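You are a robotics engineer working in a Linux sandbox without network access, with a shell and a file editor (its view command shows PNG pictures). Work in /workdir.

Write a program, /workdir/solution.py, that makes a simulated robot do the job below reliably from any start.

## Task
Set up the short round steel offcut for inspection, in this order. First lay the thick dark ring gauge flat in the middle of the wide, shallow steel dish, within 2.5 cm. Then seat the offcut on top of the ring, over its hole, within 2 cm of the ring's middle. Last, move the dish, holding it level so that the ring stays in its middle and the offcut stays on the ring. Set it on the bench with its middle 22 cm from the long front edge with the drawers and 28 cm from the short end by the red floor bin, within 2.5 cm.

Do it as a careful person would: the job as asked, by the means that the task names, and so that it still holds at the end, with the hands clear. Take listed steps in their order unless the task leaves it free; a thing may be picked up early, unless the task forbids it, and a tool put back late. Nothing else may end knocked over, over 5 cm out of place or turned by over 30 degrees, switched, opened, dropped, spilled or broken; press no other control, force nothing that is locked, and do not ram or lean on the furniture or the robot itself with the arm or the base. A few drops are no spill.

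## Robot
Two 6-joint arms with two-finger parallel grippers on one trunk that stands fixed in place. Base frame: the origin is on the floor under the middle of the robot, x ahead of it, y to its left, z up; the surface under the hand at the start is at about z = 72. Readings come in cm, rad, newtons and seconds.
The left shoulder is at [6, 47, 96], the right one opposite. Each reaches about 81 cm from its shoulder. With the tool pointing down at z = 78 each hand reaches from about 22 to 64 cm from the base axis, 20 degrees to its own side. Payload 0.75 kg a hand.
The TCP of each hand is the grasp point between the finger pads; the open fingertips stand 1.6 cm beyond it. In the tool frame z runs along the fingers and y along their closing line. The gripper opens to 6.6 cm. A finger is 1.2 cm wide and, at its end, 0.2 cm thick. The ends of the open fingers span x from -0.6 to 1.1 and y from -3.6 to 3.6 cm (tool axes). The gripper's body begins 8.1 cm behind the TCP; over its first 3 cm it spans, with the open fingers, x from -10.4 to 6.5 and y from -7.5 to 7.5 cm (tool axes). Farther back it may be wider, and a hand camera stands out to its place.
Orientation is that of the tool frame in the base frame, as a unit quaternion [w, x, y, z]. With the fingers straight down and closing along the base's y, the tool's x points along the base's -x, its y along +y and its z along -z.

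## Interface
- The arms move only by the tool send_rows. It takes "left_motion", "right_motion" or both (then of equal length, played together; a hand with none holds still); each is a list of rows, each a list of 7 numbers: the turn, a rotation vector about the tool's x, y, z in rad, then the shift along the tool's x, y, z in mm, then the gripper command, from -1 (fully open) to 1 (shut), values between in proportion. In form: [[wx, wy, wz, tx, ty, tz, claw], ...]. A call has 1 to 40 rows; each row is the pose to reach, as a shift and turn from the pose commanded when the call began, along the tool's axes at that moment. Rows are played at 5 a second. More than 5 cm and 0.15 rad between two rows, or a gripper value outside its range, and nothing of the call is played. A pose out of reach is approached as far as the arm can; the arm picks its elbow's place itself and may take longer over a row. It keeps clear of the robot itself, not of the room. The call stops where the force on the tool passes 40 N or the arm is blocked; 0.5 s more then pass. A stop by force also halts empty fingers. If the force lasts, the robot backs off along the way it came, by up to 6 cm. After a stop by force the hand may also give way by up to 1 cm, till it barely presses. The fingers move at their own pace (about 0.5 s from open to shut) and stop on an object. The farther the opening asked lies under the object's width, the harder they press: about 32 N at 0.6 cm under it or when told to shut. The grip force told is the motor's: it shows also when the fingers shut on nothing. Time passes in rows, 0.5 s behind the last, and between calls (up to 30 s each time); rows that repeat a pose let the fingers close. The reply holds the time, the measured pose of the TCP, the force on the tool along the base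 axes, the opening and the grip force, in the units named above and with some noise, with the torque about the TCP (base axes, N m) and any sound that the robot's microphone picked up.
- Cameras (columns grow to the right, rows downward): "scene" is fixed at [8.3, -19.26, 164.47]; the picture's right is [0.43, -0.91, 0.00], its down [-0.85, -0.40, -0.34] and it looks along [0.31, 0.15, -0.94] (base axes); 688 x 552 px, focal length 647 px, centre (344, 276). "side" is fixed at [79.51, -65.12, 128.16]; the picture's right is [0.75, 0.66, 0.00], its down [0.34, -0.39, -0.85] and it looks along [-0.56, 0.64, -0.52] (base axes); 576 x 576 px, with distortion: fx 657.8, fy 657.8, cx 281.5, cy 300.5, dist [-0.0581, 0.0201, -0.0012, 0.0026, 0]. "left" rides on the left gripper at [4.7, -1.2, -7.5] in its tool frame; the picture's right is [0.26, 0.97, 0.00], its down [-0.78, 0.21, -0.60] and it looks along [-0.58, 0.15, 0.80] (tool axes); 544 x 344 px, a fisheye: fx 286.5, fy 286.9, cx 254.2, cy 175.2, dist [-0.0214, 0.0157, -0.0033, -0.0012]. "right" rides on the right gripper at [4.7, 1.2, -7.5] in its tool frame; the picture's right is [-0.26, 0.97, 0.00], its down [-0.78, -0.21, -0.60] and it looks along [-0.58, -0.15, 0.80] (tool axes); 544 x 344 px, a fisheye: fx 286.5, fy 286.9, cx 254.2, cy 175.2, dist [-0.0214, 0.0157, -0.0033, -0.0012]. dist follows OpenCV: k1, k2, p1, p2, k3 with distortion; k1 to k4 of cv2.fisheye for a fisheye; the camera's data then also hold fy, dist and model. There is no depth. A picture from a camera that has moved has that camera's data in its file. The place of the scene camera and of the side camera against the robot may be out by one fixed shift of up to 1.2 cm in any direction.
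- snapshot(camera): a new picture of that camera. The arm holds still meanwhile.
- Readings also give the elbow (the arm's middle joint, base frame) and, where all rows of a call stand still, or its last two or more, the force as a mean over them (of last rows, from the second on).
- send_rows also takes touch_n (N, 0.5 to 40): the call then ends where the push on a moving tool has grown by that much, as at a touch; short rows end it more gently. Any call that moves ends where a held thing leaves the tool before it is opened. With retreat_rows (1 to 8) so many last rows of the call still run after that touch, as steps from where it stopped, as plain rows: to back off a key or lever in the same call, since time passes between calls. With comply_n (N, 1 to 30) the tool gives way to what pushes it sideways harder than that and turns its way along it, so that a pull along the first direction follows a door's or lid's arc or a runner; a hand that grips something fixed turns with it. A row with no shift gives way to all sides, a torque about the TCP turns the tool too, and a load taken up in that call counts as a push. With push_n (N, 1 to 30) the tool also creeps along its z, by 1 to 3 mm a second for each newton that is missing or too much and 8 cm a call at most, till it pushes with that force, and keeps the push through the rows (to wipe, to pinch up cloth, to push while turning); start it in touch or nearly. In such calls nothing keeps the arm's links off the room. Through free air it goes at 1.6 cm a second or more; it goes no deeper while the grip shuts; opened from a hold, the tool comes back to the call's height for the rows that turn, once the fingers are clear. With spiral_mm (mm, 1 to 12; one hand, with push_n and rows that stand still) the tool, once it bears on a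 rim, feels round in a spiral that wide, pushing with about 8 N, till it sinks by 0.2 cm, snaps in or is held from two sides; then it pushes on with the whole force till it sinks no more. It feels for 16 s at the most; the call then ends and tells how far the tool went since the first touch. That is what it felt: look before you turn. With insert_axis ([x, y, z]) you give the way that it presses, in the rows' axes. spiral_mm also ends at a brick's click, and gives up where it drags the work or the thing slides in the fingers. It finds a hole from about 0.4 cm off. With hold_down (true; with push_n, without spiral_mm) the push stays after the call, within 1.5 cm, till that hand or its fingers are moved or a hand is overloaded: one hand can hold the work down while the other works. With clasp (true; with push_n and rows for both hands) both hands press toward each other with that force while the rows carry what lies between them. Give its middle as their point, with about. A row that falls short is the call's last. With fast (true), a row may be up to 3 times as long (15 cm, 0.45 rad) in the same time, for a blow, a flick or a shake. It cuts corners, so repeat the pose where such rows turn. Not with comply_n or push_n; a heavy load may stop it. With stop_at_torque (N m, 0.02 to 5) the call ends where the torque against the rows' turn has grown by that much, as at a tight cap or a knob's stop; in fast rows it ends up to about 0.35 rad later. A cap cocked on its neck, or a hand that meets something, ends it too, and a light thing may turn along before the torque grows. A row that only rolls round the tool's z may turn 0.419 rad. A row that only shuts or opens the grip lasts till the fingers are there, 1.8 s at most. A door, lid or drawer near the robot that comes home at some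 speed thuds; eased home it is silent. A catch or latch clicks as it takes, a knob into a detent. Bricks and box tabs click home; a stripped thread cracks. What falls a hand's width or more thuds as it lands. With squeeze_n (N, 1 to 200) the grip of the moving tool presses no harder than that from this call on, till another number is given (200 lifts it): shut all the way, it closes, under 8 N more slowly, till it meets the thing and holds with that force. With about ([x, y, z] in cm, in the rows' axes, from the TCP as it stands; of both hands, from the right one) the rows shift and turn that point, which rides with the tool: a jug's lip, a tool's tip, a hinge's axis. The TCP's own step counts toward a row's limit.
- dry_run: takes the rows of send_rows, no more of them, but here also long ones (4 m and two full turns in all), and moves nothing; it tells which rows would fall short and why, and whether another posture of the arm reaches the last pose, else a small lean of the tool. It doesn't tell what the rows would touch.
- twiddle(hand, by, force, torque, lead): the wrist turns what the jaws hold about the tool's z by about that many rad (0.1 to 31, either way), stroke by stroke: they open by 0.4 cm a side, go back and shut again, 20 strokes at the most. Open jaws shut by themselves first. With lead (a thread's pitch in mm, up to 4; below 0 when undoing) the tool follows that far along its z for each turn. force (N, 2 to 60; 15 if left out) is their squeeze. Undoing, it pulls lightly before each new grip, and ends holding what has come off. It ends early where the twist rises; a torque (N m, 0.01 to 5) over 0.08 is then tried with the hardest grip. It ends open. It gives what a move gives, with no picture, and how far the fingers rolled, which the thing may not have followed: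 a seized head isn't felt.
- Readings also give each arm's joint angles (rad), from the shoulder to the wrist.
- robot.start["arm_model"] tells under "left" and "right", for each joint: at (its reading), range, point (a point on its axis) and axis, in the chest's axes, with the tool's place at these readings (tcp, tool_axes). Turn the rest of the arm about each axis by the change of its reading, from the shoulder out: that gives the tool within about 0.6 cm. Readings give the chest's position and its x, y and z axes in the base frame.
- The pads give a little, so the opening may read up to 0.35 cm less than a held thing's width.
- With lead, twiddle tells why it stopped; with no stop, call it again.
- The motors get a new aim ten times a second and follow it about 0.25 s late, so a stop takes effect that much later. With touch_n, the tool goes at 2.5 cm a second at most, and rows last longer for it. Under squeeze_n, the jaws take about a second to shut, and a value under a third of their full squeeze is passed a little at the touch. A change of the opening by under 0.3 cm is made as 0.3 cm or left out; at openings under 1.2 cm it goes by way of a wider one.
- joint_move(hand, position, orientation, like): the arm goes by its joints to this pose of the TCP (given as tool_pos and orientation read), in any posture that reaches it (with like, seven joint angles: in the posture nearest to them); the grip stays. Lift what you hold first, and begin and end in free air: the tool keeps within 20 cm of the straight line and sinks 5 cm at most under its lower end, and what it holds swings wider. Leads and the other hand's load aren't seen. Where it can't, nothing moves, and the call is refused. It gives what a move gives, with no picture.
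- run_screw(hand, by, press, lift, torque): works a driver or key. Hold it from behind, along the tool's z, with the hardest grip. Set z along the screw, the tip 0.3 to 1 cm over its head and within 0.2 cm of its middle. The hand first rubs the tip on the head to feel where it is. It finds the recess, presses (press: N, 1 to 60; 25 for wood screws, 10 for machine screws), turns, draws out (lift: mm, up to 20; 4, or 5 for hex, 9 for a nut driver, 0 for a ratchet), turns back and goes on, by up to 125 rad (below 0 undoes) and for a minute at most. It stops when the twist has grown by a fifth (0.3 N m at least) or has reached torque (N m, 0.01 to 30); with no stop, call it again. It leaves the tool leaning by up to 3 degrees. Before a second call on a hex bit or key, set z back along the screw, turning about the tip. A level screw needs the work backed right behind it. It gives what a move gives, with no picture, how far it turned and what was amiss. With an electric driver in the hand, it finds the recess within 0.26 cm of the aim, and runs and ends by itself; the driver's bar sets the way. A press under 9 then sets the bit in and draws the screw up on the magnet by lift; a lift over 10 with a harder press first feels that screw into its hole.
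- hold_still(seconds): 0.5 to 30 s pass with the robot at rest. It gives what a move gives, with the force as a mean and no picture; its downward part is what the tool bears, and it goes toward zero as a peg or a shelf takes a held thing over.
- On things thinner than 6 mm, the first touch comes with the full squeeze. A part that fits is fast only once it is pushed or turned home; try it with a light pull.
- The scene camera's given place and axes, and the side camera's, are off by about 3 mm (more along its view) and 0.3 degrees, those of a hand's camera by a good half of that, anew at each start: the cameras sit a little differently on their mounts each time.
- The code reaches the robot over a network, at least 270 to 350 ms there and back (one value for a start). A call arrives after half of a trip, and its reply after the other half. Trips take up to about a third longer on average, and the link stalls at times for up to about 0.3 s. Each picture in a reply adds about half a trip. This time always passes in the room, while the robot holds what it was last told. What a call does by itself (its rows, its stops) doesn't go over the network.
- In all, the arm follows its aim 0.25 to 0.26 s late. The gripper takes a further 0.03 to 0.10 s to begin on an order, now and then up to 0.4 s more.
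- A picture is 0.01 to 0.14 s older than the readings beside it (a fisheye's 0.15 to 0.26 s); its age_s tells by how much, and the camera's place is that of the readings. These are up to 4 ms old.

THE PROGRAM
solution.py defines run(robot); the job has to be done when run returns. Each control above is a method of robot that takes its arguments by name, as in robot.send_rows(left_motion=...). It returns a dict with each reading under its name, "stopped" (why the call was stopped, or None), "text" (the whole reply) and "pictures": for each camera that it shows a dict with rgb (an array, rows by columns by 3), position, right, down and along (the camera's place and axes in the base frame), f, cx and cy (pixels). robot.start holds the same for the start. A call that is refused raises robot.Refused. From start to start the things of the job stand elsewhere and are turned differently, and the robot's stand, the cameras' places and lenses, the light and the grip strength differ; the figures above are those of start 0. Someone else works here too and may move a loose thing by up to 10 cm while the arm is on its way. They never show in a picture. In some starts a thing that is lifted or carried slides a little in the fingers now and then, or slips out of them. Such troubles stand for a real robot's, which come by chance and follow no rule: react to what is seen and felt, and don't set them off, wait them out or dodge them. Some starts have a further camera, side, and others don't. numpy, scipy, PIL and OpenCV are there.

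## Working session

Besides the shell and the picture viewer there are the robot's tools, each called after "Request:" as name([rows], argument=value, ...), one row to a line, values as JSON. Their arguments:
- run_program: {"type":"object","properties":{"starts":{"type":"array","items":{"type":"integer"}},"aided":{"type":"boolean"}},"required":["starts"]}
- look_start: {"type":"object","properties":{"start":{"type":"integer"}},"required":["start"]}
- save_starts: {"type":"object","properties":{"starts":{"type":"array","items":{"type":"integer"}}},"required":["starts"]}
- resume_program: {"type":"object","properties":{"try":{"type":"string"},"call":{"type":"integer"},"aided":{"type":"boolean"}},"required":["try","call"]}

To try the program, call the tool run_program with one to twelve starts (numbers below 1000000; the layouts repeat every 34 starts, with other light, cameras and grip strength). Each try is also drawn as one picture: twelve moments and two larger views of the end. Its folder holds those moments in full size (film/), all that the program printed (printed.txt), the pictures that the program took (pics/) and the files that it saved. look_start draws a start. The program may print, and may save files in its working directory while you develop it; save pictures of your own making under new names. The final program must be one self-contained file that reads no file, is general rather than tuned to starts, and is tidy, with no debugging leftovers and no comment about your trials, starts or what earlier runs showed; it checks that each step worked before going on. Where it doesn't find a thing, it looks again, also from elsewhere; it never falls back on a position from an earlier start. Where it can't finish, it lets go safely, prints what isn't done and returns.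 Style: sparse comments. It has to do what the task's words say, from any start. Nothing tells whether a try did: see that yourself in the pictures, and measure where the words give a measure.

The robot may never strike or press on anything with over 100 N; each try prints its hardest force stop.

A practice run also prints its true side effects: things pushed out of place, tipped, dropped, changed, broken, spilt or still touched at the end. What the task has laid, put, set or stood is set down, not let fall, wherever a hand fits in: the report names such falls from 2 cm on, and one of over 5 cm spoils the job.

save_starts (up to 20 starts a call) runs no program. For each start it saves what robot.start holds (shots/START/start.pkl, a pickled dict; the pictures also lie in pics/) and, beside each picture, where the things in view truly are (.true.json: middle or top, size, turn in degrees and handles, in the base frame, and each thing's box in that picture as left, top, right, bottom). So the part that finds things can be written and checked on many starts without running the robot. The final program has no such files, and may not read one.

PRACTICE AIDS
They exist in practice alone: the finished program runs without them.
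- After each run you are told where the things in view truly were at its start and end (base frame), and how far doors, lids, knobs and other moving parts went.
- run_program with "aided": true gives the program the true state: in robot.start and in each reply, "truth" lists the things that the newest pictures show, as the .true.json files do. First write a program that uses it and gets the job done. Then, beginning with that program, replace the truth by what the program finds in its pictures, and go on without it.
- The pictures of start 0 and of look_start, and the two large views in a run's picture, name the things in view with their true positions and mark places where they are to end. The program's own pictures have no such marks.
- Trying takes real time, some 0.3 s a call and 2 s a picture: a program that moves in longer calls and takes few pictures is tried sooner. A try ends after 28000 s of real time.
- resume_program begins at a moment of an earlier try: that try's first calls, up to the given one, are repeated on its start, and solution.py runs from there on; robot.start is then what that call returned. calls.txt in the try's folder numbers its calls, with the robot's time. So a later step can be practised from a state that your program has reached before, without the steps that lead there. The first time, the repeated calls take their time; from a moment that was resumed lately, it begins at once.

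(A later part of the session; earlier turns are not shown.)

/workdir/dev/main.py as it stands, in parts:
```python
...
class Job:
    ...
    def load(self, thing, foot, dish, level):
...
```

```bash
cd /workdir; ls; ls dev runs; wc -l dev/*.py; cat dev/main.py
```

```text
dev
pics
runs
shots
solution.py
start0
dev:
A.npy
m1.png
m2.png
m3.png
main.py
mont.py
o3.pkl
reg.py
summ.py
t1.py
t2.py
t3.py
t4.py
t5.py
t6.py
t7.py
t8.py
t9.py
tail.py
util.py
vis.py

runs:
003_start1
004_start1
005_start2
006_start7
  678 dev/main.py
   13 dev/mont.py
  100 dev/reg.py
   12 dev/summ.py
    9 dev/t1.py
   10 dev/t2.py
   22 dev/t3.py
   25 dev/t4.py
   12 dev/t5.py
   11 dev/t6.py
   30 dev/t7.py
    7 dev/t8.py
   21 dev/t9.py
   33 dev/tail.py
   35 dev/util.py
  199 dev/vis.py
 1217 total
"""Stacks the ring gauge and the offcut in the steel dish, then carries the dish to its place.

Lengths are in cm and angles in rad. The scene camera's picture of the bench top serves as a map;
each hand picture is matched to it, which tells where that hand truly is.
"""
import copy
from dataclasses import dataclass
from typing import Callable

import cv2
import numpy as np
from scipy.optimize import least_squares
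from scipy.spatial.transform import Rotation

FROM_FRONT, FROM_END = 22.0, 28.0
BENCH_Z = 72.0
BENCH_LOW, BENCH_HIGH = np.array([14.0, -75.0]), np.array([68.0, 40.0])
DISH_R, DISH_H, FLOOR_R, FLOOR_H = 7.3, 4.1, 6.5, 0.2
RING_R, RING_H, HOLE_R = 2.53, 2.4, 1.1
CUT_R, CUT_H = 1.0, 1.4

FULL_OPENING, WRIST_BACK, WRIST_REACH = 6.6, 20.0, 58.0
PLATFORM_X, PLATFORM_TOP = 18.0, 83.5
TRAVEL_Z = 87.0
DEAD_BAND = np.radians([0.4, 1.9, 0.0, 0.95, 0.6, 0.65, 0.4])
FINGER = np.array([(s * x, y, z) for s in (1, -1) for x, y, z in
                   ((0.6, 0, 1.6), (0.6, 0.3, 1.6), (1.3, 0, -2), (1.9, 0, -5), (2.0, 3, -3.5), (2.2, 4.3, -6.5))])
BODY = np.array([(x, s * y, z) for s in (1, -1) for z in (-7.5, -11) for x, y in ((6.5, 2.5), (2, 7.5), (-2, 7.5), (-10.4, 2.5))])
DOWN = np.diag([-1.0, 1.0, -1.0])
UP = np.array([0.0, 0.0, 1.0])


class Setback(Exception):
    """A step did not work; the bench has to be looked at anew."""


def turn(vector):
    return Rotation.from_rotvec(vector).as_matrix()


def turn_of(matrix):
    return Rotation.from_matrix(matrix).as_rotvec()


def orientation(angles):
    """Tool axes for a heading, a forward lean and a leftward lean of the fingers."""
    return Rotation.from_euler("ZYX", np.multiply(angles, (1, -1, 1))).as_matrix() @ DOWN


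def apart(a, b):
    return float(np.hypot(a[0] - b[0], a[1] - b[1]))


def blur(image, sigma):
    return cv2.GaussianBlur(image, (0, 0), sigma)


def sample(image, pixels):
    pixels = pixels.astype(np.float32)
    return cv2.remap(image, pixels[..., 0], pixels[..., 1], cv2.INTER_LINEAR, borderMode=cv2.BORDER_REPLICATE)


# Pictures

class View:
    """A picture with its camera."""

    def __init__(self, picture):
        self.lens = picture
        self.place = np.array(picture["position"], float)
        self.axes = np.array([picture[k] for k in ("right", "down", "along")], float)
        self.fisheye = picture.get("model") == "fisheye"
        self.rgb = picture["rgb"].astype(np.float32)
        self.grey = np.log(blur(self.rgb.mean(2), 0.6) + 8)
        self.free = np.pad(np.ones(np.array(self.grey.shape) - 4, np.float32), 2)
        slope = np.hypot(*np.gradient(blur(self.grey, 1.0)))
        busy = (slope > 0.035) | (blur(self.rgb, 1.0).max(2) > 245)
        if self.fisheye:
            busy |= self.grey < np.log(50)
        self.plain = 1 - cv2.dilate(busy.astype(np.float32), np.ones((5, 5)))

    def moved(self, error, pivot):
        other = copy.copy(self)
        other.place = pivot + error[3:] + turn(error[:3]) @ (self.place - pivot)
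        other.axes = self.axes @ turn(error[:3]).T
        return other

    def without(self, points):
        """The same view with the convex body around these points masked out."""
        other = copy.copy(self)
        mask = np.zeros_like(self.free)
        cv2.fillConvexPoly(mask, cv2.convexHull(self.project(points).astype(np.int32)), 1)
        other.free = self.free * (1 - cv2.dilate(mask, np.ones((9, 9))))
        return other

    def bend(self, angle):
        k, t = self.lens["dist"], angle * angle
        return 1 + t * (k[0] + t * (k[1] + t * (k[2] + t * k[3])))

    def project(self, points):
        x, y, z = np.moveaxis((points - self.place) @ self.axes.T, -1, 0)
        if self.fisheye:
            r = np.hypot(x, y) + 1e-9
            angle = np.minimum(np.arctan2(r, z), 1.5)
            scale = angle * self.bend(angle) / r
        else:
            scale = 1 / np.maximum(z, 1e-3)
        c = self.lens
        return np.stack([c["cx"] + c["f"] * x * scale, c["cy"] + c.get("fy", c["f"]) * y * scale], -1)

    def flat(self, image, origin, shape, step, z):
        """The image laid out on the level plane z, rows along x, and where that plane is seen."""
        x, y = np.indices(shape) * step + np.reshape(origin, (2, 1, 1))
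        points = np.stack([x, y, np.full_like(x, z)], -1)
        pixels = self.project(points)
        steep = self.place[2] - z > 0.4 * np.linalg.norm(points - self.place, axis=-1)
        return sample(image, pixels), steep & (sample(self.free, pixels) > 0.99)


class BenchMap:
    """The fine specks of the bench top, against which hand pictures are located."""

    STEP, ORIGIN, SHAPE = 0.15, np.array([0.0, -100.0]), (600, 1120)
    PATCH, WINDOW = 15, 420

    def __init__(self):
        self.specks = np.zeros(self.SHAPE, np.float32)
        self.known = np.zeros(self.SHAPE, bool)

    def texture(self, view, origin, shape):
        layers, seen = view.flat(np.dstack([view.grey, view.plain]), origin, shape, self.STEP, BENCH_Z)
        mask = (seen & (layers[..., 1] > 0.99)).astype(np.float32)

        def smooth(image, width):
            return blur(image * mask, width / self.STEP) / (blur(mask, width / self.STEP) + 1e-4)

        fine = (smooth(layers[..., 0], 0.15) - smooth(layers[..., 0], 0.6)) * mask
        return np.clip(fine / np.sqrt(smooth(fine * fine, 2.0) + 1e-6), -3, 3), mask > 0

    def add(self, view):
        specks, seen = self.texture(view, self.ORIGIN, self.SHAPE)
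        new = seen & ~self.known
        self.specks[new] = specks[new]
        self.known |= new

    def match(self, view, search):
        """Places on the bench, and for each how well its patch fits the map at every shift."""
        corner = np.rint((view.place[:2] + 12 * view.axes[2, :2] - self.ORIGIN) / self.STEP).astype(int) - self.WINDOW // 2
        specks, seen = self.texture(view, self.ORIGIN + corner * self.STEP, (self.WINDOW,) * 2)
        n, m = self.PATCH, self.PATCH + search
        places, fits = [], []
        for i in range(n, self.WINDOW - n, n):
            for j in range(n, self.WINDOW - n, n):
                u, v = corner + (i, j)
                patch = np.s_[i - n:i + n + 1, j - n:j + n + 1]
                if not (m <= u < self.SHAPE[0] - m and m <= v < self.SHAPE[1] - m) or seen[patch].mean() < 0.6:
                    continue
                if self.known[u - n:u + n + 1, v - n:v + n + 1].mean() > 0.4:
                    around = self.specks[u - m:u + m + 1, v - m:v + m + 1]
                    fits.append(cv2.matchTemplate(around, specks[patch], cv2.TM_CCORR) / specks[patch].size)
                    places.append([*(self.ORIGIN + self.STEP * np.array([u, v])), BENCH_Z])
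        return np.array(places), np.array(fits)

    def locate(self, view, pivot, guess, spread):
        """The turn about the pivot and the shift that lay the view onto the map, or None."""
        error = guess.copy()
        wide = spread[0] > 0.03
        for search, slack in ((40, 3.0), (10, 2.0), (5, 1.0), (4, 0.8))[0 if wide else 1:]:
            now = view.moved(error, pivot)
            places, fits = self.match(now, search)
            if len(places) < 15:
                return None
            rays = places - now.place
            slide = np.zeros((len(places), 2, 6))
            for k, axis in enumerate(np.eye(3)):
                for column, motion in ((k, np.cross(axis, places - pivot - error[3:])), (k + 3, axis[None])):
                    slide[:, :, column] = (motion - rays * motion[:, 2:] / rays[:, 2:])[:, :2] / self.STEP
            shifts = np.array([peak_of(fit, np.unravel_index(fit.argmax(), fit.shape)) for fit in fits]) - search
            weight = np.clip(fits.max((1, 2)), 0.01, 1)
            start = self.consensus(slide, shifts, weight, fits, spread) if search > 10 else np.zeros(6)

            def misfit(step):
                miss = np.linalg.norm(slide @ step - shifts, axis=1) / slack
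                return np.r_[np.sqrt(weight * np.arctan(miss ** 2) + 1e-9), 0.5 * (error + step - guess) / spread]

            step = least_squares(misfit, start, x_scale=spread).x
            error += step
        agree = np.linalg.norm(slide @ step - shifts, axis=1) < 1.2
        DEBUG and print('    reg', len(agree), agree.sum(), np.round(np.degrees(error[:3]), 1), np.round(error[3:], 2), 'wide' * int(wide))
        return error if agree.sum() >= max(14, 0.25 * len(agree)) else None

    @staticmethod
    def consensus(slide, shifts, weight, fits, spread):
        votes = np.array([np.maximum(blur(fit, 1.0), 0) ** 2 for fit in fits])
        count, search = len(fits), fits.shape[1] // 2
        random = np.random.default_rng(0)
        best, most = np.zeros(6), 0
        for _ in range(800):
            three = random.choice(count, 3, replace=False, p=weight ** 4 / np.sum(weight ** 4))
            A = slide[three].reshape(6, 6) * spread
            step = np.linalg.solve(A.T @ A + 2 * np.eye(6), A.T @ shifts[three].ravel())
            cells = np.clip(np.rint(slide @ (step * spread)).astype(int) + search, 0, 2 * search)
            total = votes[np.arange(count), cells[:, 0], cells[:, 1]].sum()
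            if total > most and np.abs(step).max() < 3.2:
                best, most = step * spread, total
        return best


def peak_of(score, cell):
    """The place of a peak, to a fraction of a cell."""
    low = np.maximum(np.array(cell) - 2, 0)
    weight = np.maximum(score[low[0]:cell[0] + 3, low[1]:cell[1] + 3] - score[cell] + 0.25 * abs(score[cell]), 1e-12)
    return low + (np.indices(weight.shape) * weight).sum((1, 2)) / weight.sum()


class Sheet:
    """The edges that a view shows on a level plane."""

    def __init__(self, view, low, high, z, finest=0.04):
        pixel = np.linalg.norm(np.r_[(low + high) / 2, BENCH_Z + 3] - view.place) / view.lens["f"]
        self.origin, self.step = low, float(np.clip(pixel, max(finest, (high - low).max() / 700), 0.12))
        shape = tuple(np.ceil((high - low) / self.step).astype(int) + 1)
        layers, seen = view.flat(np.dstack([view.grey, view.rgb]), low, shape, self.step, z)
        self.grey, rgb = blur(layers[..., 0], 0.8), layers[..., 1:]
        self.tint = (rgb.max(2) - rgb.min(2)) / (rgb.max(2) + 20)
        self.seen = cv2.erode(seen.astype(np.float32), np.ones((5, 5)))
        gx, gy = np.gradient(self.grey)
        size = np.hypot(gx, gy) + 1e-9
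        self.ux, self.uy = gx / size, gy / size
        self.edge = self.seen * size ** 2 / (size ** 2 + 0.015 ** 2)

    def band(self, inner, outer):
        n = int(outer / self.step) + 2
        x, y = np.mgrid[-n:n + 1, -n:n + 1] * self.step
        r = np.hypot(x, y)
        weight = np.clip(np.minimum(r - inner, outer - r) / self.step + 0.5, 0, 1)
        return weight / weight.sum(), np.arctan2(y, x)

    @staticmethod
    def sum(image, kernel):
        return cv2.filter2D(image, cv2.CV_32F, kernel.astype(np.float32), borderType=cv2.BORDER_CONSTANT)

    def mean(self, image, inner, outer):
        kernel = self.band(inner, outer)[0]
        return self.sum(image * self.seen, kernel) / np.maximum(self.sum(self.seen, kernel), 1e-3)

    def circle(self, radius, width, sign=0, least=0.55):
        """How well a circle fits round each cell; sign 1 is bright inside, -1 dark inside, 0 either."""
        kernel, angle = self.band(radius - width / 2, radius + width / 2)
        if sign:
            a, b = -sign * self.ux, -sign * self.uy
        else:
            a, b, angle = self.ux ** 2 - self.uy ** 2, 2 * self.ux * self.uy, 2 * angle
        fit = self.sum(a * self.edge, kernel * np.cos(angle)) + self.sum(b * self.edge, kernel * np.sin(angle))
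        return np.maximum(fit, 0) / np.maximum(self.sum(self.seen, kernel), least)

    def peaks(self, score, margin, count):
        m = int(margin / self.step)
        cells = np.argwhere(((score == cv2.dilate(score, np.ones((9, 9)))) & (score > 0.1))[m:-m, m:-m]) + m
        cells = sorted(map(tuple, cells), key=lambda cell: -score[cell])[:count]
        return [(self.origin + self.step * peak_of(score, cell), float(score[cell])) for cell in cells]


def trace(view, middle, z, radius, sign):
    """Fits a circle to the edge near it; gives its middle and the share of it that fits."""
    angles = np.linspace(0, 2 * np.pi, 48, endpoint=False)
    out = np.stack([np.cos(angles), np.sin(angles)], -1)
    pixel = np.linalg.norm(np.r_[middle, z] - view.place) / view.lens["f"]
    radii = radius + np.linspace(-1, 1, 21) * max(0.2, 2 * pixel)

    def along(image, r):
        xy = middle + out[:, None] * r[:, None]
        return sample(image, view.project(np.dstack([xy, np.full(xy.shape[:2], z)])))

    step = along(view.grey, radii - pixel) - along(view.grey, radii + pixel)
    step = step * sign if sign else np.abs(step)
    best, seen = step.argmax(1), along(view.free, radii).min(1) > 0.99
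    good = seen & (step.max(1) > 0.045) & (best > 0) & (best < 20)
    basis, offset, weight = np.c_[out, np.ones(48)], radii[best] - radius, 1.0 * good
    for scale in (3, 2, 1, 0.7, 0.7):
        fit = np.linalg.solve(basis.T * weight @ basis + np.diag([0.5, 0.5, 1]), basis.T * weight @ offset)
        weight = good / (1 + ((offset - basis @ fit) / (scale * max(pixel, 0.06))) ** 4)
    DEBUG > 1 and print('     trace', np.round(middle, 2), np.round(fit, 2), round(weight.sum() / max(seen.sum(), 26), 2))
    return middle + fit[:2], weight.sum() / max(seen.sum(), 26)


def dish_candidates(view, low, high, foot):
    pad = DISH_R + 1.5
    top, floor = (Sheet(view, low - pad, high + pad, foot + z, 0.08) for z in (DISH_H, FLOOR_H))
    least = 0.3 if view.fisheye else 0.5
    fit = np.sqrt(top.circle(DISH_R, 0.45, least=least) * floor.circle(FLOOR_R, 0.35, least=least))
    alone = np.clip(1.15 - top.circle(DISH_R + 0.8, 0.5, least=least), 0, 1)
    shine = top.mean(top.grey, 3.5, 6) - top.mean(top.grey, 7.8, 9)
    return top.peaks(1.3 * fit * alone * np.clip(1.2 + 2 * shine, 0, 1), pad, 1)


def ring_candidates(view, low, high, foot):
    pad, z = RING_R + 0.5, foot + RING_H
    sheet = Sheet(view, low - pad, high + pad, z)
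    fit = np.sqrt(sheet.circle(RING_R, 0.2) * sheet.circle(HOLE_R, 0.25, -1))
    plain = np.clip(1.3 - sheet.mean(sheet.edge, 1.6, 2.1), 0, 1)
    grey = np.clip(2.5 - 5 * sheet.mean(sheet.tint, 1.4, 2.3), 0, 1)
    found = [(*trace(view, xy, z, RING_R, 0), score) for xy, score in sheet.peaks(fit * plain * grey, pad, 3)]
    return [(xy, np.sqrt(share * score)) for xy, share, score in found]
< truncated lines 357-413 >
... """The middle of its foot, looked for around this one and at the same height, or None."""
        low, high = foot[:2] - reach, foot[:2] + reach
        xy, score = max(self.candidates(view, low, high, foot[2]), key=lambda c: c[1], default=(None, 0))
        DEBUG and print('    find', self.name, np.round(foot, 1), '->', xy if xy is None else np.round(xy, 2), round(score, 2))
        return np.r_[xy, foot[2]] if score >= least else None

    def outline(self, foot):
        angles = np.linspace(0, 2 * np.pi, 16, endpoint=False)
        rim = (self.radius + 0.1) * np.stack([np.cos(angles), np.sin(angles), 0 * angles], -1)
        return foot + np.r_[rim, rim + self.height * UP]


DISH = Thing("dish", dish_candidates, 7.5, 4.2, 3.4, (-1.0, 1.2), 1.0, 6.85, np.radians(11))
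RING = Thing("ring", ring_candidates, RING_R, RING_H, FULL_OPENING, (4.5, 5.6), 0.45)
COVERED_RING = Thing("ring", covered_ring_candidates, RING_R, RING_H + CUT_H, FULL_OPENING, (4.5, 5.6), 0.45)
OFFCUT = Thing("offcut", offcut_candidates, 1.1, CUT_H, 4.6, (1.6, 2.5), 0.3)


@dataclass
class Grip:
    """How a hand takes a thing: the foot's middle in tool axes, the leans and the two headings."""
    at: np.ndarray
    lean: tuple
    take: float
    put: float
    cost: float


# Arms

class Arm:
    def __init__(self, robot, side, bench):
        self.robot, self.side, self.bench = robot, side, bench
        self.model = {k: np.array(v, float) for k, v in robot.start["arm_model"][side].items()}
        self.chest = np.array(robot.start["chest position"], float)
        self.shoulder = self.chest + self.model["point"][1]
        self.error, self.located = np.zeros(6), None
        self.slack, self.claw = np.zeros(7), -1.0
        self.read(robot.start)

    def read(self, reply):
        w, *xyz = reply[self.side + "_orientation"]
        self.read_axes = Rotation.from_quat([*xyz, w]).as_matrix()
        self.read_place = np.array(reply[self.side + "_tool_pos"], float)
        self.joints = np.array(reply[self.side + "_joint angles"], float)
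        self.opening = reply[self.side + "_opening"]

    @property
    def axes(self):
        return turn(self.error[:3]) @ self.read_axes

    def point(self, at=np.zeros(3)):
        return self.read_place + self.error[3:] + at @ self.axes.T

    def bearing(self, place):
        return np.arctan2(*(place[:2] - self.shoulder[:2])[::-1])

    @property
    def angles(self):
        heading, lean, side = Rotation.from_matrix(self.axes @ DOWN).as_euler("ZYX")
        bearing = self.bearing(self.point())
        return np.array([bearing + (heading - bearing + np.pi) % (2 * np.pi) - np.pi, -lean, side])

    def forward(self, joints):
        R, t, axes, points = np.eye(3), self.chest, [], []
        for axis, point, angle in zip(self.model["axis"], self.model["point"], joints - self.model["at"]):
            axes.append(R @ axis)
            points.append(t + R @ point)
            R = R @ turn(axis * angle)
            t = points[-1] - R @ point
        tcp = t + R @ self.model["tcp"]
        jacobian = np.c_[np.cross(axes, tcp - np.array(points)), WRIST_BACK * np.array(axes)].T
        return tcp, R @ self.model["tool_axes"].T, jacobian

    def solve(self, place, axes, joints):
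        for _ in range(4):
            tcp, R, J = self.forward(joints)
            joints = joints + J.T @ np.linalg.solve(J @ J.T + 0.3 * np.eye(6), np.r_[place - tcp, WRIST_BACK * turn_of(axes @ R.T)])
        return joints

    def strain(self, place, angles, at):
        """How awkward a pose is; infinite if out of reach or too near the robot's platform."""
        R = orientation(angles)
        tcp = place - R @ at
        cost = 0.0
        for axes, origin in ((R, tcp), (turn(-self.error[:3]) @ R, tcp - self.error[3:])):
            wrist = origin - WRIST_BACK * axes[:, 2] - self.shoulder
            body = origin + BODY @ axes.T
            room = np.maximum(body[:, 0] - PLATFORM_X, body[:, 2] - PLATFORM_TOP - 3).min()
            reach = np.linalg.norm(wrist)
            if reach > WRIST_REACH or np.hypot(*wrist[:2]) < 19 or room < 0.8:
                return np.inf
            cost += 0.05 * max(reach - 51, 0) ** 2 + 0.05 * max(25 - reach, 0) ** 2 + 0.3 * max(3 - room, 0) ** 2
        return cost / 2 + 0.3 * abs(angles[0] - self.bearing(tcp))

    def play(self, rows, **options):
        reply = self.robot.send_rows(**{self.side + "_motion": np.array(rows, float).tolist()}, **options)
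        self.read(reply)
        if reply["stopped"] or "out of reach" in reply["text"]:
            self.slack[:] = 0
            raise Setback(f"the {self.side} arm stopped: {reply['stopped'] or 'out of reach'}")

    def follow(self, path):
        """Goes through poses, commanding each joint beyond its dead band the way that it moves."""
        tcp, R, _ = self.forward(self.joints)
        offset, twist = tcp - self.read_place, R @ self.read_axes.T
        first, lead = self.joints, self.slack.copy()
        aim = first + lead
        origin, frame, _ = self.forward(aim)
        joints, held, rows = first, first.copy(), []
        for place, axes in path:
            joints = self.solve(place - self.error[3:] + offset, twist @ turn(-self.error[:3]) @ axes, joints)
            moves = np.abs(joints - held) > 0.0015
            lead[moves] = (np.sign(joints - held) * DEAD_BAND / 2)[moves]
            held[moves] = joints[moves]
            tcp, R, _ = self.forward(held + lead)
            rows.append([*turn_of(frame.T @ R), *(10 * (tcp - origin) @ frame), self.claw])
        self.play(rows + rows[-1:] * 2)
        self.slack = np.clip(held + lead - self.joints, -DEAD_BAND / 2, DEAD_BAND / 2)

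    def go(self, place, angles=None, at=np.zeros(3), pace=2.6, within=0.5, tries=2):
        """Takes the tool's point 'at' straight to a place; gives what is left of the way."""
        place = np.array(place, float)
        angles = self.angles if angles is None else np.array(angles, float)
        while tries:
            start, begin = self.point(at), self.angles
            swing = np.linalg.norm(angles - begin)
            way = np.linalg.norm(place - start)
            if way < within and swing < 0.02 + 0.04 * within:
                break
            count = int(max((way + swing * np.linalg.norm(at)) / pace, swing / min(0.1, 0.06 * pace))) + 1
            path = []
            for share in np.arange(1, min(count, 24) + 1) / count:
                axes = orientation(begin + share * (angles - begin))
                path.append((start + share * (place - start) - axes @ at, axes))
            self.follow(path)
            tries -= count <= 24
            DEBUG and print('  go', self.side, np.round(place, 1), np.round(np.degrees(angles)), 'miss', np.round(self.point(at) - place, 2), np.round(np.degrees(self.angles - angles), 1))
        return place - self.point(at)

    def fingers(self, opening):
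        self.claw = 1 - 2 * opening / FULL_OPENING
        self.play([[0, 0, 0, 0, 0, 0, self.claw]] * 3)

    def rise(self, z=TRAVEL_Z):
        """Draws back along the fingers till the hand is that high."""
        if self.point()[2] < z - 1:
            along = self.axes[:, 2]
            self.go(self.point() + along * (z - self.point()[2]) / along[2], within=1.5, tries=1)

    def travel(self, place, angles, at=np.zeros(3)):
        """Goes to a pose by way of a safe height."""
        tcp = np.array(place) - orientation(angles) @ at
        if apart(tcp, self.point()) > 3 or abs(angles[0] - self.angles[0]) > 0.3:
            self.rise()
            self.go([*tcp[:2], max(tcp[2], TRAVEL_Z)], angles, within=1.5, tries=1)
        self.go(place, angles, at)

    def park(self):
        place = self.shoulder + (30, np.sign(self.shoulder[1]) * 14, 0)
        self.travel(place, (self.bearing(place), 0, 0))

    def look(self):
        """A picture from the hand, set right by the bench map; it also corrects the hand's pose."""
        view = View(self.robot.snapshot(camera=self.side)["pictures"][self.side])
        for sign in (1, -1):
            finger = (FINGER + (0, self.opening / 2, 0)) * (1, sign, 1)
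            view = view.without(self.read_place + finger @ self.read_axes.T)
        near, far = np.repeat([0.015, 0.3], 3), np.repeat([0.05, 1.0], 3)
        close = self.located is not None and np.abs(self.joints - self.located).max() < 0.5
        for spread in (near, far)[0 if close else 1:]:
            error = self.bench.locate(view, self.read_place, self.error, spread)
            if error is not None:
                self.error, self.located = error, self.joints
                break
        self.sure = error is not None
        view = view.moved(self.error, self.read_place)
        DEBUG and HOOK(self, view)
        return view


# The job

class Job:
    def __init__(self, robot):
        self.robot, self.bench = robot, BenchMap()
        self.left, self.right = (Arm(robot, side, self.bench) for side in ("left", "right"))
        self.goal = self.scene = self.room = None

    def overview(self):
        self.left.park()
        self.right.park()
        self.scene = View(self.robot.snapshot(camera="scene")["pictures"]["scene"])
        self.bench.add(self.scene)

    def find_goal(self):
        arm, found = self.left, []
        for place, heading, lean in (((38, 4, 96), -0.3, -0.3), ((38, 16, 98), -0.5, -0.8), ((42, 20, 92), -0.3, -0.8)):
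            arm.travel(place, (heading, lean, 0))
            view = arm.look()
            if not arm.sure:
                continue
            self.bench.add(view)
            front = find_edge(view, (8.0, -5.0), (34.0, 28.0), 0, 1)
            end = find_edge(view, (28.0, 22.0), (56.0, 56.0), 1, -1)
            if front and end:
                goal = np.linalg.solve([front[1], end[1]], [front[0] @ front[1] + FROM_FRONT, end[0] @ end[1] + FROM_END])
                print("goal", goal)
                found.append(goal)
        self.goal = np.r_[found[-1], BENCH_Z]

    def plan(self, arm, thing, source, target):
        best = None
        leans = [(0, side * thing.slope) for side in (1, -1)] if thing.wall else [(np.radians(k), 0) for k in range(-30, 21, 5)]
        for lean in leans:
            low = 0.6 * abs(np.sin(lean[0]))
            at = (0, 0, 1.1) + (0, np.sign(lean[1]) * thing.wall, -thing.tips - 0.5 - low / 2) @ orientation((0, *lean))
            options = []
            for foot in (source, target):
                headings = arm.bearing(foot) + np.radians(np.arange(-105, 106, 15))
                options.append((headings, np.array([arm.strain(foot, (h, *lean), at) for h in headings])))
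            (takes, take_costs), (puts, put_costs) = options
            cost = take_costs[:, None] + put_costs + (1.0 if thing.wall else 0.1) * np.abs(takes[:, None] - puts) + 12 * lean[0] ** 2
            i, j = np.unravel_index(cost.argmin(), cost.shape)
            if np.isfinite(cost[i, j]) and (best is None or cost[i, j] < best.cost):
                best = Grip(at, lean, takes[i], puts[j], cost[i, j])
        DEBUG and print('plan', arm.side, thing.name, best)
        return best

    def pick(self, arm, thing, foot, target):
        grip = self.plan(arm, thing, foot, target)
        angles = (grip.take, *grip.lean)
        clear = thing.height - thing.tips + 1.0
        arm.claw = 1 - 2 * thing.gap / FULL_OPENING
        for back in (clear + 6, clear, 0, 0, 0):
            at = grip.at + (0, 0, back)
            if back > clear:
                arm.travel(foot, angles, at)
            else:
                arm.go(foot, angles, at, pace=1.2, within=0.15)
            seen = thing.find(arm.look(), foot, 3, 0.35)
            if seen is None:
                raise Setback(f"the {thing.name} is not where it was")
            foot = seen
            miss = (foot - arm.point(at)) @ arm.axes
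            DEBUG and print('  off', np.round(miss, 2))
            if back == 0 and np.abs(miss).max() < 0.25:
                break
        arm.fingers(0)
        print("gripped", thing.name, arm.opening)
        if not thing.widths[0] < arm.opening < thing.widths[1]:
            raise Setback(f"the fingers missed the {thing.name}")
        grip.at = grip.at + miss * (1, 0, 1)
        return grip

    def put(self, arm, thing, grip, target):
        arm.go(target - 0.3 * UP, (grip.put, *grip.lean), grip.at, pace=0.4, within=0.1, tries=1)
        DEBUG and arm.look()
        arm.fingers(thing.gap)
        arm.go(target, None, grip.at + (0, 0, thing.height + 3), pace=1.2, tries=1)
        DEBUG and arm.look()

    def load(self, thing, foot, dish, level):
        arm = self.right
        target = dish + level * UP
        grip = self.pick(arm, thing, foot, target)
        foot = arm.point(grip.at)
        angles = (grip.put, *grip.lean)
        arm.go([*foot[:2], BENCH_Z + 3], None, grip.at, pace=1.0, within=0.3)
        thing.find(arm.look(), arm.point(grip.at), 1.5, 0.3)
        away = (foot - dish)[:2] / apart(foot, dish)
        near = dish[:2] + away * min(DISH.radius + thing.radius + 4.5, apart(foot, dish))
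        arm.go([*near, BENCH_Z + 3], None, grip.at, pace=1.8)
        arm.go([*near, BENCH_Z + 5], None, grip.at, pace=1.0, within=0.2)
        DISH.find(arm.look().without(thing.outline(arm.point(grip.at))), dish, 5, 0.3)
        arm.go([*dish[:2], BENCH_Z + 5], angles, grip.at, pace=1.5, within=0.2)
        view = arm.look()
        held = thing.find(view, arm.point(grip.at), 1.5, 0.3)
        view = view.without(thing.outline(arm.point(grip.at)))
        DISH.find(view, dish, 5, 0.3)
        if thing is OFFCUT:
            ring = COVERED_RING.find(view, dish + FLOOR_H * UP, 3, 0.3)
            target[:2] = ring[:2]
        arm.go(target + 0.8 * UP, angles, grip.at, pace=0.8, within=0.15)
        self.put(arm, thing, grip, target)

    def carry(self, arm, dish, target):
        grip = self.pick(arm, DISH, dish, target)
        foot = arm.point(grip.at)
        arm.look()
        arm.go(foot + 1.5 * UP, None, grip.at, pace=0.4, within=0.3)
        DISH.find(arm.look(), arm.point(grip.at), 2, 0.3)
        arm.go(target + 1.5 * UP, (grip.put, *grip.lean), grip.at, pace=1.0, within=0.3)
        DISH.find(arm.look(), arm.point(grip.at), 2, 0.3)
        self.put(arm, DISH, grip, target)

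    def work(self):
        self.overview()
        self.find_goal()
        self.overview()
        middle, reach = np.r_[(BENCH_LOW + BENCH_HIGH) / 2, BENCH_Z], (BENCH_HIGH - BENCH_LOW) / 2
        dish, ring, offcut = (thing.find(self.scene, middle, reach) for thing in (DISH, RING, OFFCUT))
        self.load(RING, ring, dish, FLOOR_H)
        self.overview()
        self.load(OFFCUT, offcut, dish, FLOOR_H + RING_H)
        self.overview()
        relay = np.array([36, -10, BENCH_Z])
        self.carry(self.right, dish, relay)
        self.overview()
        self.carry(self.left, DISH.find(self.scene, middle, reach), self.goal)
        self.overview()


def run(robot):
    Job(robot).work()


DEBUG = 0
```

```bash
cd /workdir; cat dev/tail.py dev/util.py dev/mont.py; cat runs/006_start7/dbg.txt; cat runs/006_start7/calls.txt; cat runs/006_start7/printed.txt
```

```text
import pickle as _pk, traceback as _tb
_LOG = []
_run = run
class _Rec:
    def __init__(s, r): s.r = r; s.start = r.start; s.Refused = r.Refused; s.n = 0; s.T = {}
    def __getattr__(s, name):
        def call(**kw):
            o = getattr(s.r, name)(**kw); s.n += 1
            _LOG.append((name, kw, o))
            if name == 'send_rows':
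                ex = [l for l in o['text'].split('\n') if not l.startswith(('left_', 'right_', 'chest', 'clock')) and 'joints allow' not in l]
                if ex or o['stopped']: print('  !! call', s.n, o['stopped'], ex)
            if name == 'snapshot':
                T = {t['name'].split()[-1]: (t['centre'], t.get('tilt')) for t in o.get('truth', []) if t['name'].split()[-1] in ('gauge', 'dish', 'offcut')}
                print('  [%d %s]' % (s.n, kw['camera']), {k: v for k, v in T.items() if s.T.get(k) != v} or '')
                s.T.update(T)
            return o
        return call
def HOOK(arm, view):
    _LOG.append(('look', dict(side=arm.side, error=arm.error.copy(), place=arm.read_place, axes=arm.read_axes, opening=arm.opening, sure=arm.sure), None))
DEBUG = 1
def run(robot):
    import sys, io
    out = sys.stdout; sys.stdout = open('dbg.txt', 'w')
    _LOG.append(('start', {}, robot.start))
    try: _run(_Rec(robot))
    except Exception: _tb.print_exc(file=sys.stdout); _tb.print_exc(limit=-1, file=out)
    sys.stdout.close(); sys.stdout = out
    _pk.dump(_LOG, open('log.pkl', 'wb'))
    for l in open('dbg.txt'):
        if not l.startswith((' ', 'plan')): print(l.rstrip()[:200])
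import pickle,json,glob,os,numpy as np,cv2
from scipy.spatial.transform import Rotation as Rot
def load(i):
    s=pickle.load(open(f'/workdir/shots/{i}/start.pkl','rb'))
    T={}
    for f in glob.glob(f'/workdir/shots/{i}/pics/*.true.json'):
        for t in json.load(open(f))['things']:
            T.setdefault(t['name'],t)
    return s,T
def project(c,P):
    P=np.asarray(P,float)-c['position']
    x,y,z=P@c['right'],P@c['down'],P@c['along']
    fy=c.get('fy',c['f'])
    if c.get('model')=='fisheye':
        r=np.hypot(x,y)+1e-9;t=np.arctan2(r,z);k=c['dist'];t2=t*t
        s=t*(1+t2*(k[0]+t2*(k[1]+t2*(k[2]+t2*k[3]))))/r
        a,b=x*s,y*s
    else:
        a,b=x/z,y/z
        if 'dist' in c:
            k1,k2,p1,p2,k3=c['dist'];r2=a*a+b*b;s=1+r2*(k1+r2*(k2+r2*k3))
            a,b=a*s+2*p1*a*b+p2*(r2+2*a*a),b*s+p1*(r2+2*b*b)+2*p2*a*b
    return np.stack([c['cx']+c['f']*a,c['cy']+fy*b],-1)
def ortho(c,x0,x1,y0,y1,z,res):
    X,Y=np.meshgrid(np.arange(x1,x0,-res),np.arange(y1,y0,-res),indexing='ij')
    uv=project(c,np.stack([X,Y,np.full_like(X,z)],-1)).astype(np.float32)
    return cv2.remap(c['rgb'],uv[...,0],uv[...,1],cv2.INTER_CUBIC)
def save(f,im): cv2.imwrite(f,im[...,::-1] if im.ndim==3 else im)
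def grid(ims,cols):
    h=max(i.shape[0] for i in ims);w=max(i.shape[1] for i in ims)
    M=np.zeros(((len(ims)+cols-1)//cols*h,cols*w,3),np.uint8)
    for k,im in enumerate(ims):
        if im.ndim==2: im=np.dstack([im]*3)
        r,c=divmod(k,cols);M[r*h:r*h+im.shape[0],c*w:c*w+im.shape[1]]=im
    return M
import sys,cv2,numpy as np
def mont(files,out,cols=3,scale=1.0):
    ims=[cv2.imread(f) for f in files]
    h=max(i.shape[0] for i in ims);w=max(i.shape[1] for i in ims)
    rows=(len(ims)+cols-1)//cols
    M=np.zeros((rows*h,cols*w,3),np.uint8)
    for k,(im,f) in enumerate(zip(ims,files)):
        r,c=divmod(k,cols); M[r*h:r*h+im.shape[0],c*w:c*w+im.shape[1]]=im
        cv2.putText(M,f[-34:],(c*w+4,r*h+14),0,0.5,(0,255,255),1)
    if scale!=1: M=cv2.resize(M,None,fx=scale,fy=scale,interpolation=cv2.INTER_AREA if scale<1 else cv2.INTER_CUBIC)
    cv2.imwrite(out,M)
if __name__=='__main__':
    mont(sys.argv[4:],sys.argv[1],int(sys.argv[2]),float(sys.argv[3]))
  go left [36. 61. 96.] [25.  0.  0.] miss [-0.52 -2.5  -0.97] [-1.2 -1.3 -0.8]
  go left [36. 61. 96.] [25.  0.  0.] miss [ 0.    0.11 -0.54] [ 0.3 -1.2 -0.3]
  go left [36. 61. 96.] [25.  0.  0.] miss [ 0.    0.21 -0.4 ] [-0.1 -0.5 -0. ]
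  go right [ 36. -61.  96.] [-25.   0.   0.] miss [ 0.04  0.03 -0.38] [ 0.1 -0.5  0.8]
  [5 scene] {'gauge': ([37.7, -13.9, 73.2], 0), 'dish': ([29.8, -31.5, 74.1], 0), 'offcut': ([30.2, -16.8, 72.7], 0)}
  go left [38.  4. 96.] [-17. -17.   0.] miss [-0.77  1.39 -1.48] [0.1 0.1 1.6]
  go left [38.  4. 96.] [-17. -17.   0.] miss [-0.28  0.5  -1.54] [ 0.2 -0.3  0.1]
  go left [38.  4. 96.] [-17. -17.   0.] miss [-0.45  0.71 -0.34] [0.2 0.5 0.6]
  [9 left] 
    reg 249 144 [ 2.3 -4.2  1.4] [0.82 0.29 0.02] wide
    edges []
    edges [(np.float64(40.0), np.float64(0.0), 0.91), (np.float64(52.7), np.float64(0.005), 0.5), (np.float64(50.6), np.float64(0.01), 0.51)]
  !! call 10 None ['left hand out of reach, approached as far as the arm can: row 3 (row 3: joint 5 at its end (1 is at the shoulder); short by 1.5 cm and 0.087 rad)']
Traceback (most recent call last):
  File "solution.py", line 706, in run
    try: _run(_Rec(robot))
         ~~~~^^^^^^^^^^^^^
  File "solution.py", line 675, in run
    Job(robot).work()
    ~~~~~~~~~~~~~~~^^
  File "solution.py", line 659, in work
    self.find_goal()
    ~~~~~~~~~~~~~~^^
  File "solution.py", line 559, in find_goal
    arm.travel(place, (heading, lean, 0))
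    ~~~~~~~~~~^^^^^^^^^^^^^^^^^^^^^^^^^^^
  File "solution.py", line 516, in travel
    self.go([*tcp[:2], max(tcp[2], TRAVEL_Z)], angles, within=1.5, tries=1)
    ~~~~~~~^^^^^^^^^^^^^^^^^^^^^^^^^^^^^^^^^^^^^^^^^^^^^^^^^^^^^^^^^^^^^^^^
  File "solution.py", line 496, in go
    self.follow(path)
    ~~~~~~~~~~~^^^^^^
  File "solution.py", line 478, in follow
    self.play(rows + rows[-1:] * 2)
    ~~~~~~~~~^^^^^^^^^^^^^^^^^^^^^^
  File "solution.py", line 461, in play
    raise Setback(f"the {self.side} arm stopped: {reply['stopped'] or 'out of reach'}")
<run_path>.Setback: the left arm stopped: out of reach
1 5.9 s send_rows
2 7.5 s send_rows
3 9.0 s send_rows
4 11.9 s send_rows
5 12.2 s snapshot
6 18.3 s send_rows
7 20.0 s send_rows
8 21.4 s send_rows
9 21.7 s snapshot
10 24.0 s send_rows
Traceback (most recent call last):
  File "solution.py", line 461, in play
    raise Setback(f"the {self.side} arm stopped: {reply['stopped'] or 'out of reach'}")
<run_path>.Setback: the left arm stopped: out of reach
Traceback (most recent call last):
<run_path>.Setback: the left arm stopped: out of reach
```

```bash
cd /workdir; sed -n 280,362p dev/main.py; python3 - <<'E'
import pickle,numpy as np
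s=pickle.load(open('shots/7/start.pkl','rb'))
for side in ('left','right'):
    print(side)
    for k,v in s['arm_model'][side].items(): print(k,np.round(v,2).tolist())
E
```

```text
    for scale in (3, 2, 1, 0.7, 0.7):
        fit = np.linalg.solve(basis.T * weight @ basis + np.diag([0.5, 0.5, 1]), basis.T * weight @ offset)
        weight = good / (1 + ((offset - basis @ fit) / (scale * max(pixel, 0.06))) ** 4)
    DEBUG > 1 and print('     trace', np.round(middle, 2), np.round(fit, 2), round(weight.sum() / max(seen.sum(), 26), 2))
    return middle + fit[:2], weight.sum() / max(seen.sum(), 26)


def dish_candidates(view, low, high, foot):
    pad = DISH_R + 1.5
    top, floor = (Sheet(view, low - pad, high + pad, foot + z, 0.08) for z in (DISH_H, FLOOR_H))
    least = 0.3 if view.fisheye else 0.5
    fit = np.sqrt(top.circle(DISH_R, 0.45, least=least) * floor.circle(FLOOR_R, 0.35, least=least))
    alone = np.clip(1.15 - top.circle(DISH_R + 0.8, 0.5, least=least), 0, 1)
    shine = top.mean(top.grey, 3.5, 6) - top.mean(top.grey, 7.8, 9)
    return top.peaks(1.3 * fit * alone * np.clip(1.2 + 2 * shine, 0, 1), pad, 1)


def ring_candidates(view, low, high, foot):
    pad, z = RING_R + 0.5, foot + RING_H
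    sheet = Sheet(view, low - pad, high + pad, z)
    fit = np.sqrt(sheet.circle(RING_R, 0.2) * sheet.circle(HOLE_R, 0.25, -1))
    plain = np.clip(1.3 - sheet.mean(sheet.edge, 1.6, 2.1), 0, 1)
    grey = np.clip(2.5 - 5 * sheet.mean(sheet.tint, 1.4, 2.3), 0, 1)
    found = [(*trace(view, xy, z, RING_R, 0), score) for xy, score in sheet.peaks(fit * plain * grey, pad, 3)]
    return [(xy, np.sqrt(share * score)) for xy, share, score in found]


def covered_ring_candidates(view, low, high, foot):
    pad, z = RING_R + 1.5, foot + RING_H
    sheet = Sheet(view, low - pad, high + pad, z)
    dark = np.clip(0.7 + 2 * (sheet.mean(sheet.grey, 3.2, 4) - sheet.mean(sheet.grey, 1.7, 2.4)), 0, 1)
    found = [(*trace(view, xy, z, RING_R, 0), score) for xy, score in sheet.peaks(sheet.circle(RING_R, 0.2) * dark, pad, 3)]
    return [(xy, np.sqrt(share * score)) for xy, share, score in found]


def offcut_candidates(view, low, high, foot):
    pad, z = 3.0, foot + CUT_H
    sheet = Sheet(view, low - pad, high + pad, z)
    plain = np.clip(1.35 - sheet.mean(sheet.edge, 1.9, 3.0), 0, 1)
    grey = np.clip(2.5 - 5 * sheet.mean(sheet.tint, -1, 0.8), 0, 1)
    found = [(*trace(view, xy, z, CUT_R, 1), score) for xy, score in sheet.peaks(sheet.circle(CUT_R, 0.2, 1) * plain * grey, pad, 8)]
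    return [(xy, share * score) for xy, share, score in found]


def find_edge(view, low, high, axis, inward):
    """The innermost long straight edge across this axis: a point on it and its inward normal."""
    sheet = Sheet(view, np.array(low), np.array(high), BENCH_Z, 0.12)
    across = sheet.edge * np.maximum((sheet.ux ** 2 - sheet.uy ** 2) * (1, -1)[axis], 0) ** 2
    across, seen = (np.moveaxis(image, axis, 0) for image in (across, sheet.seen))
    rows, columns = np.indices(across.shape)
    slopes = np.linspace(-0.14, 0.14, 57)
    fit = []
    for slope in slopes:
        pixels = np.dstack([columns, rows + slope * (columns - columns.mean())])
        fit.append(sample(across, pixels).sum(1) / np.maximum(sample(seen, pixels).sum(1), 12 / sheet.step))
    fit = np.array(fit, np.float32)
    cells = np.argwhere((fit == cv2.dilate(fit, np.ones((113, 7)))) & (fit > 0.45))
    DEBUG and print('    edges', [(round(low[axis] + sheet.step * c[1], 1), round(slopes[c[0]], 3), round(float(fit[tuple(c)]), 2)) for c in cells])
    if not len(cells):
        return None
    k, row = peak_of(fit, tuple(cells[np.argmax(inward * cells[:, 1])]))
    point, normal = (np.array(low) + high) / 2, np.full(2, -np.interp(k, range(57), slopes))
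    point[axis], normal[axis] = low[axis] + sheet.step * row, 1
    return point, inward * normal / np.linalg.norm(normal)


# Things

@dataclass(frozen=True, eq=False)
class Thing:
    name: str
    candidates: Callable
    radius: float
    height: float
    gap: float  # opening of the fingers on the way in
    widths: tuple  # openings that mean it is held
    tips: float  # height of the fingertips over its foot
    wall: float = 0.0  # distance of the grip from its middle
    slope: float = 0.0

    def find(self, view, foot, reach, least=0.5):
        """The middle of its foot, looked for around this one and at the same height, or None."""
        low, high = foot[:2] - reach, foot[:2] + reach
left
at [1.13, 0.7, 0.0, 1.01, 0.0, 1.45, 1.12]
range [[-3.05, 3.05], [-1.82, 1.22], [0.0, 0.0], [0.03, 3.11], [-3.05, 3.05], [-1.83, 2.2], [-3.05, 3.05]]
point [[6.0, 47.0, -4.8], [6.0, 47.0, 0.0], [6.0, 47.0, 0.0], [16.25, 25.47, 19.16], [24.76, 7.59, 16.39], [29.02, -1.35, 15.01], [28.93, -1.21, 4.53]]
axis [[0.0, 0.0, -1.0], [0.9, 0.43, 0.0], [0.0, 0.0, 0.0], [0.9, 0.43, 0.0], [-0.43, 0.89, 0.14], [0.9, 0.43, -0.0], [0.01, -0.01, 1.0]]Traceback (most recent call last):
  File "<stdin>", line 5, in <module>
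    return _wrapfunc(a, 'round', decimals=decimals, out=out)
    return _wrapit(obj, method, *args, **kwds)
    result = getattr(arr, method)(*args, **kwds)
numpy._core._exceptions._UFuncOutputCastingError: Cannot cast ufunc 'multiply' output from dtype('float64') to dtype('bool') with casting rule 'same_kind'
```

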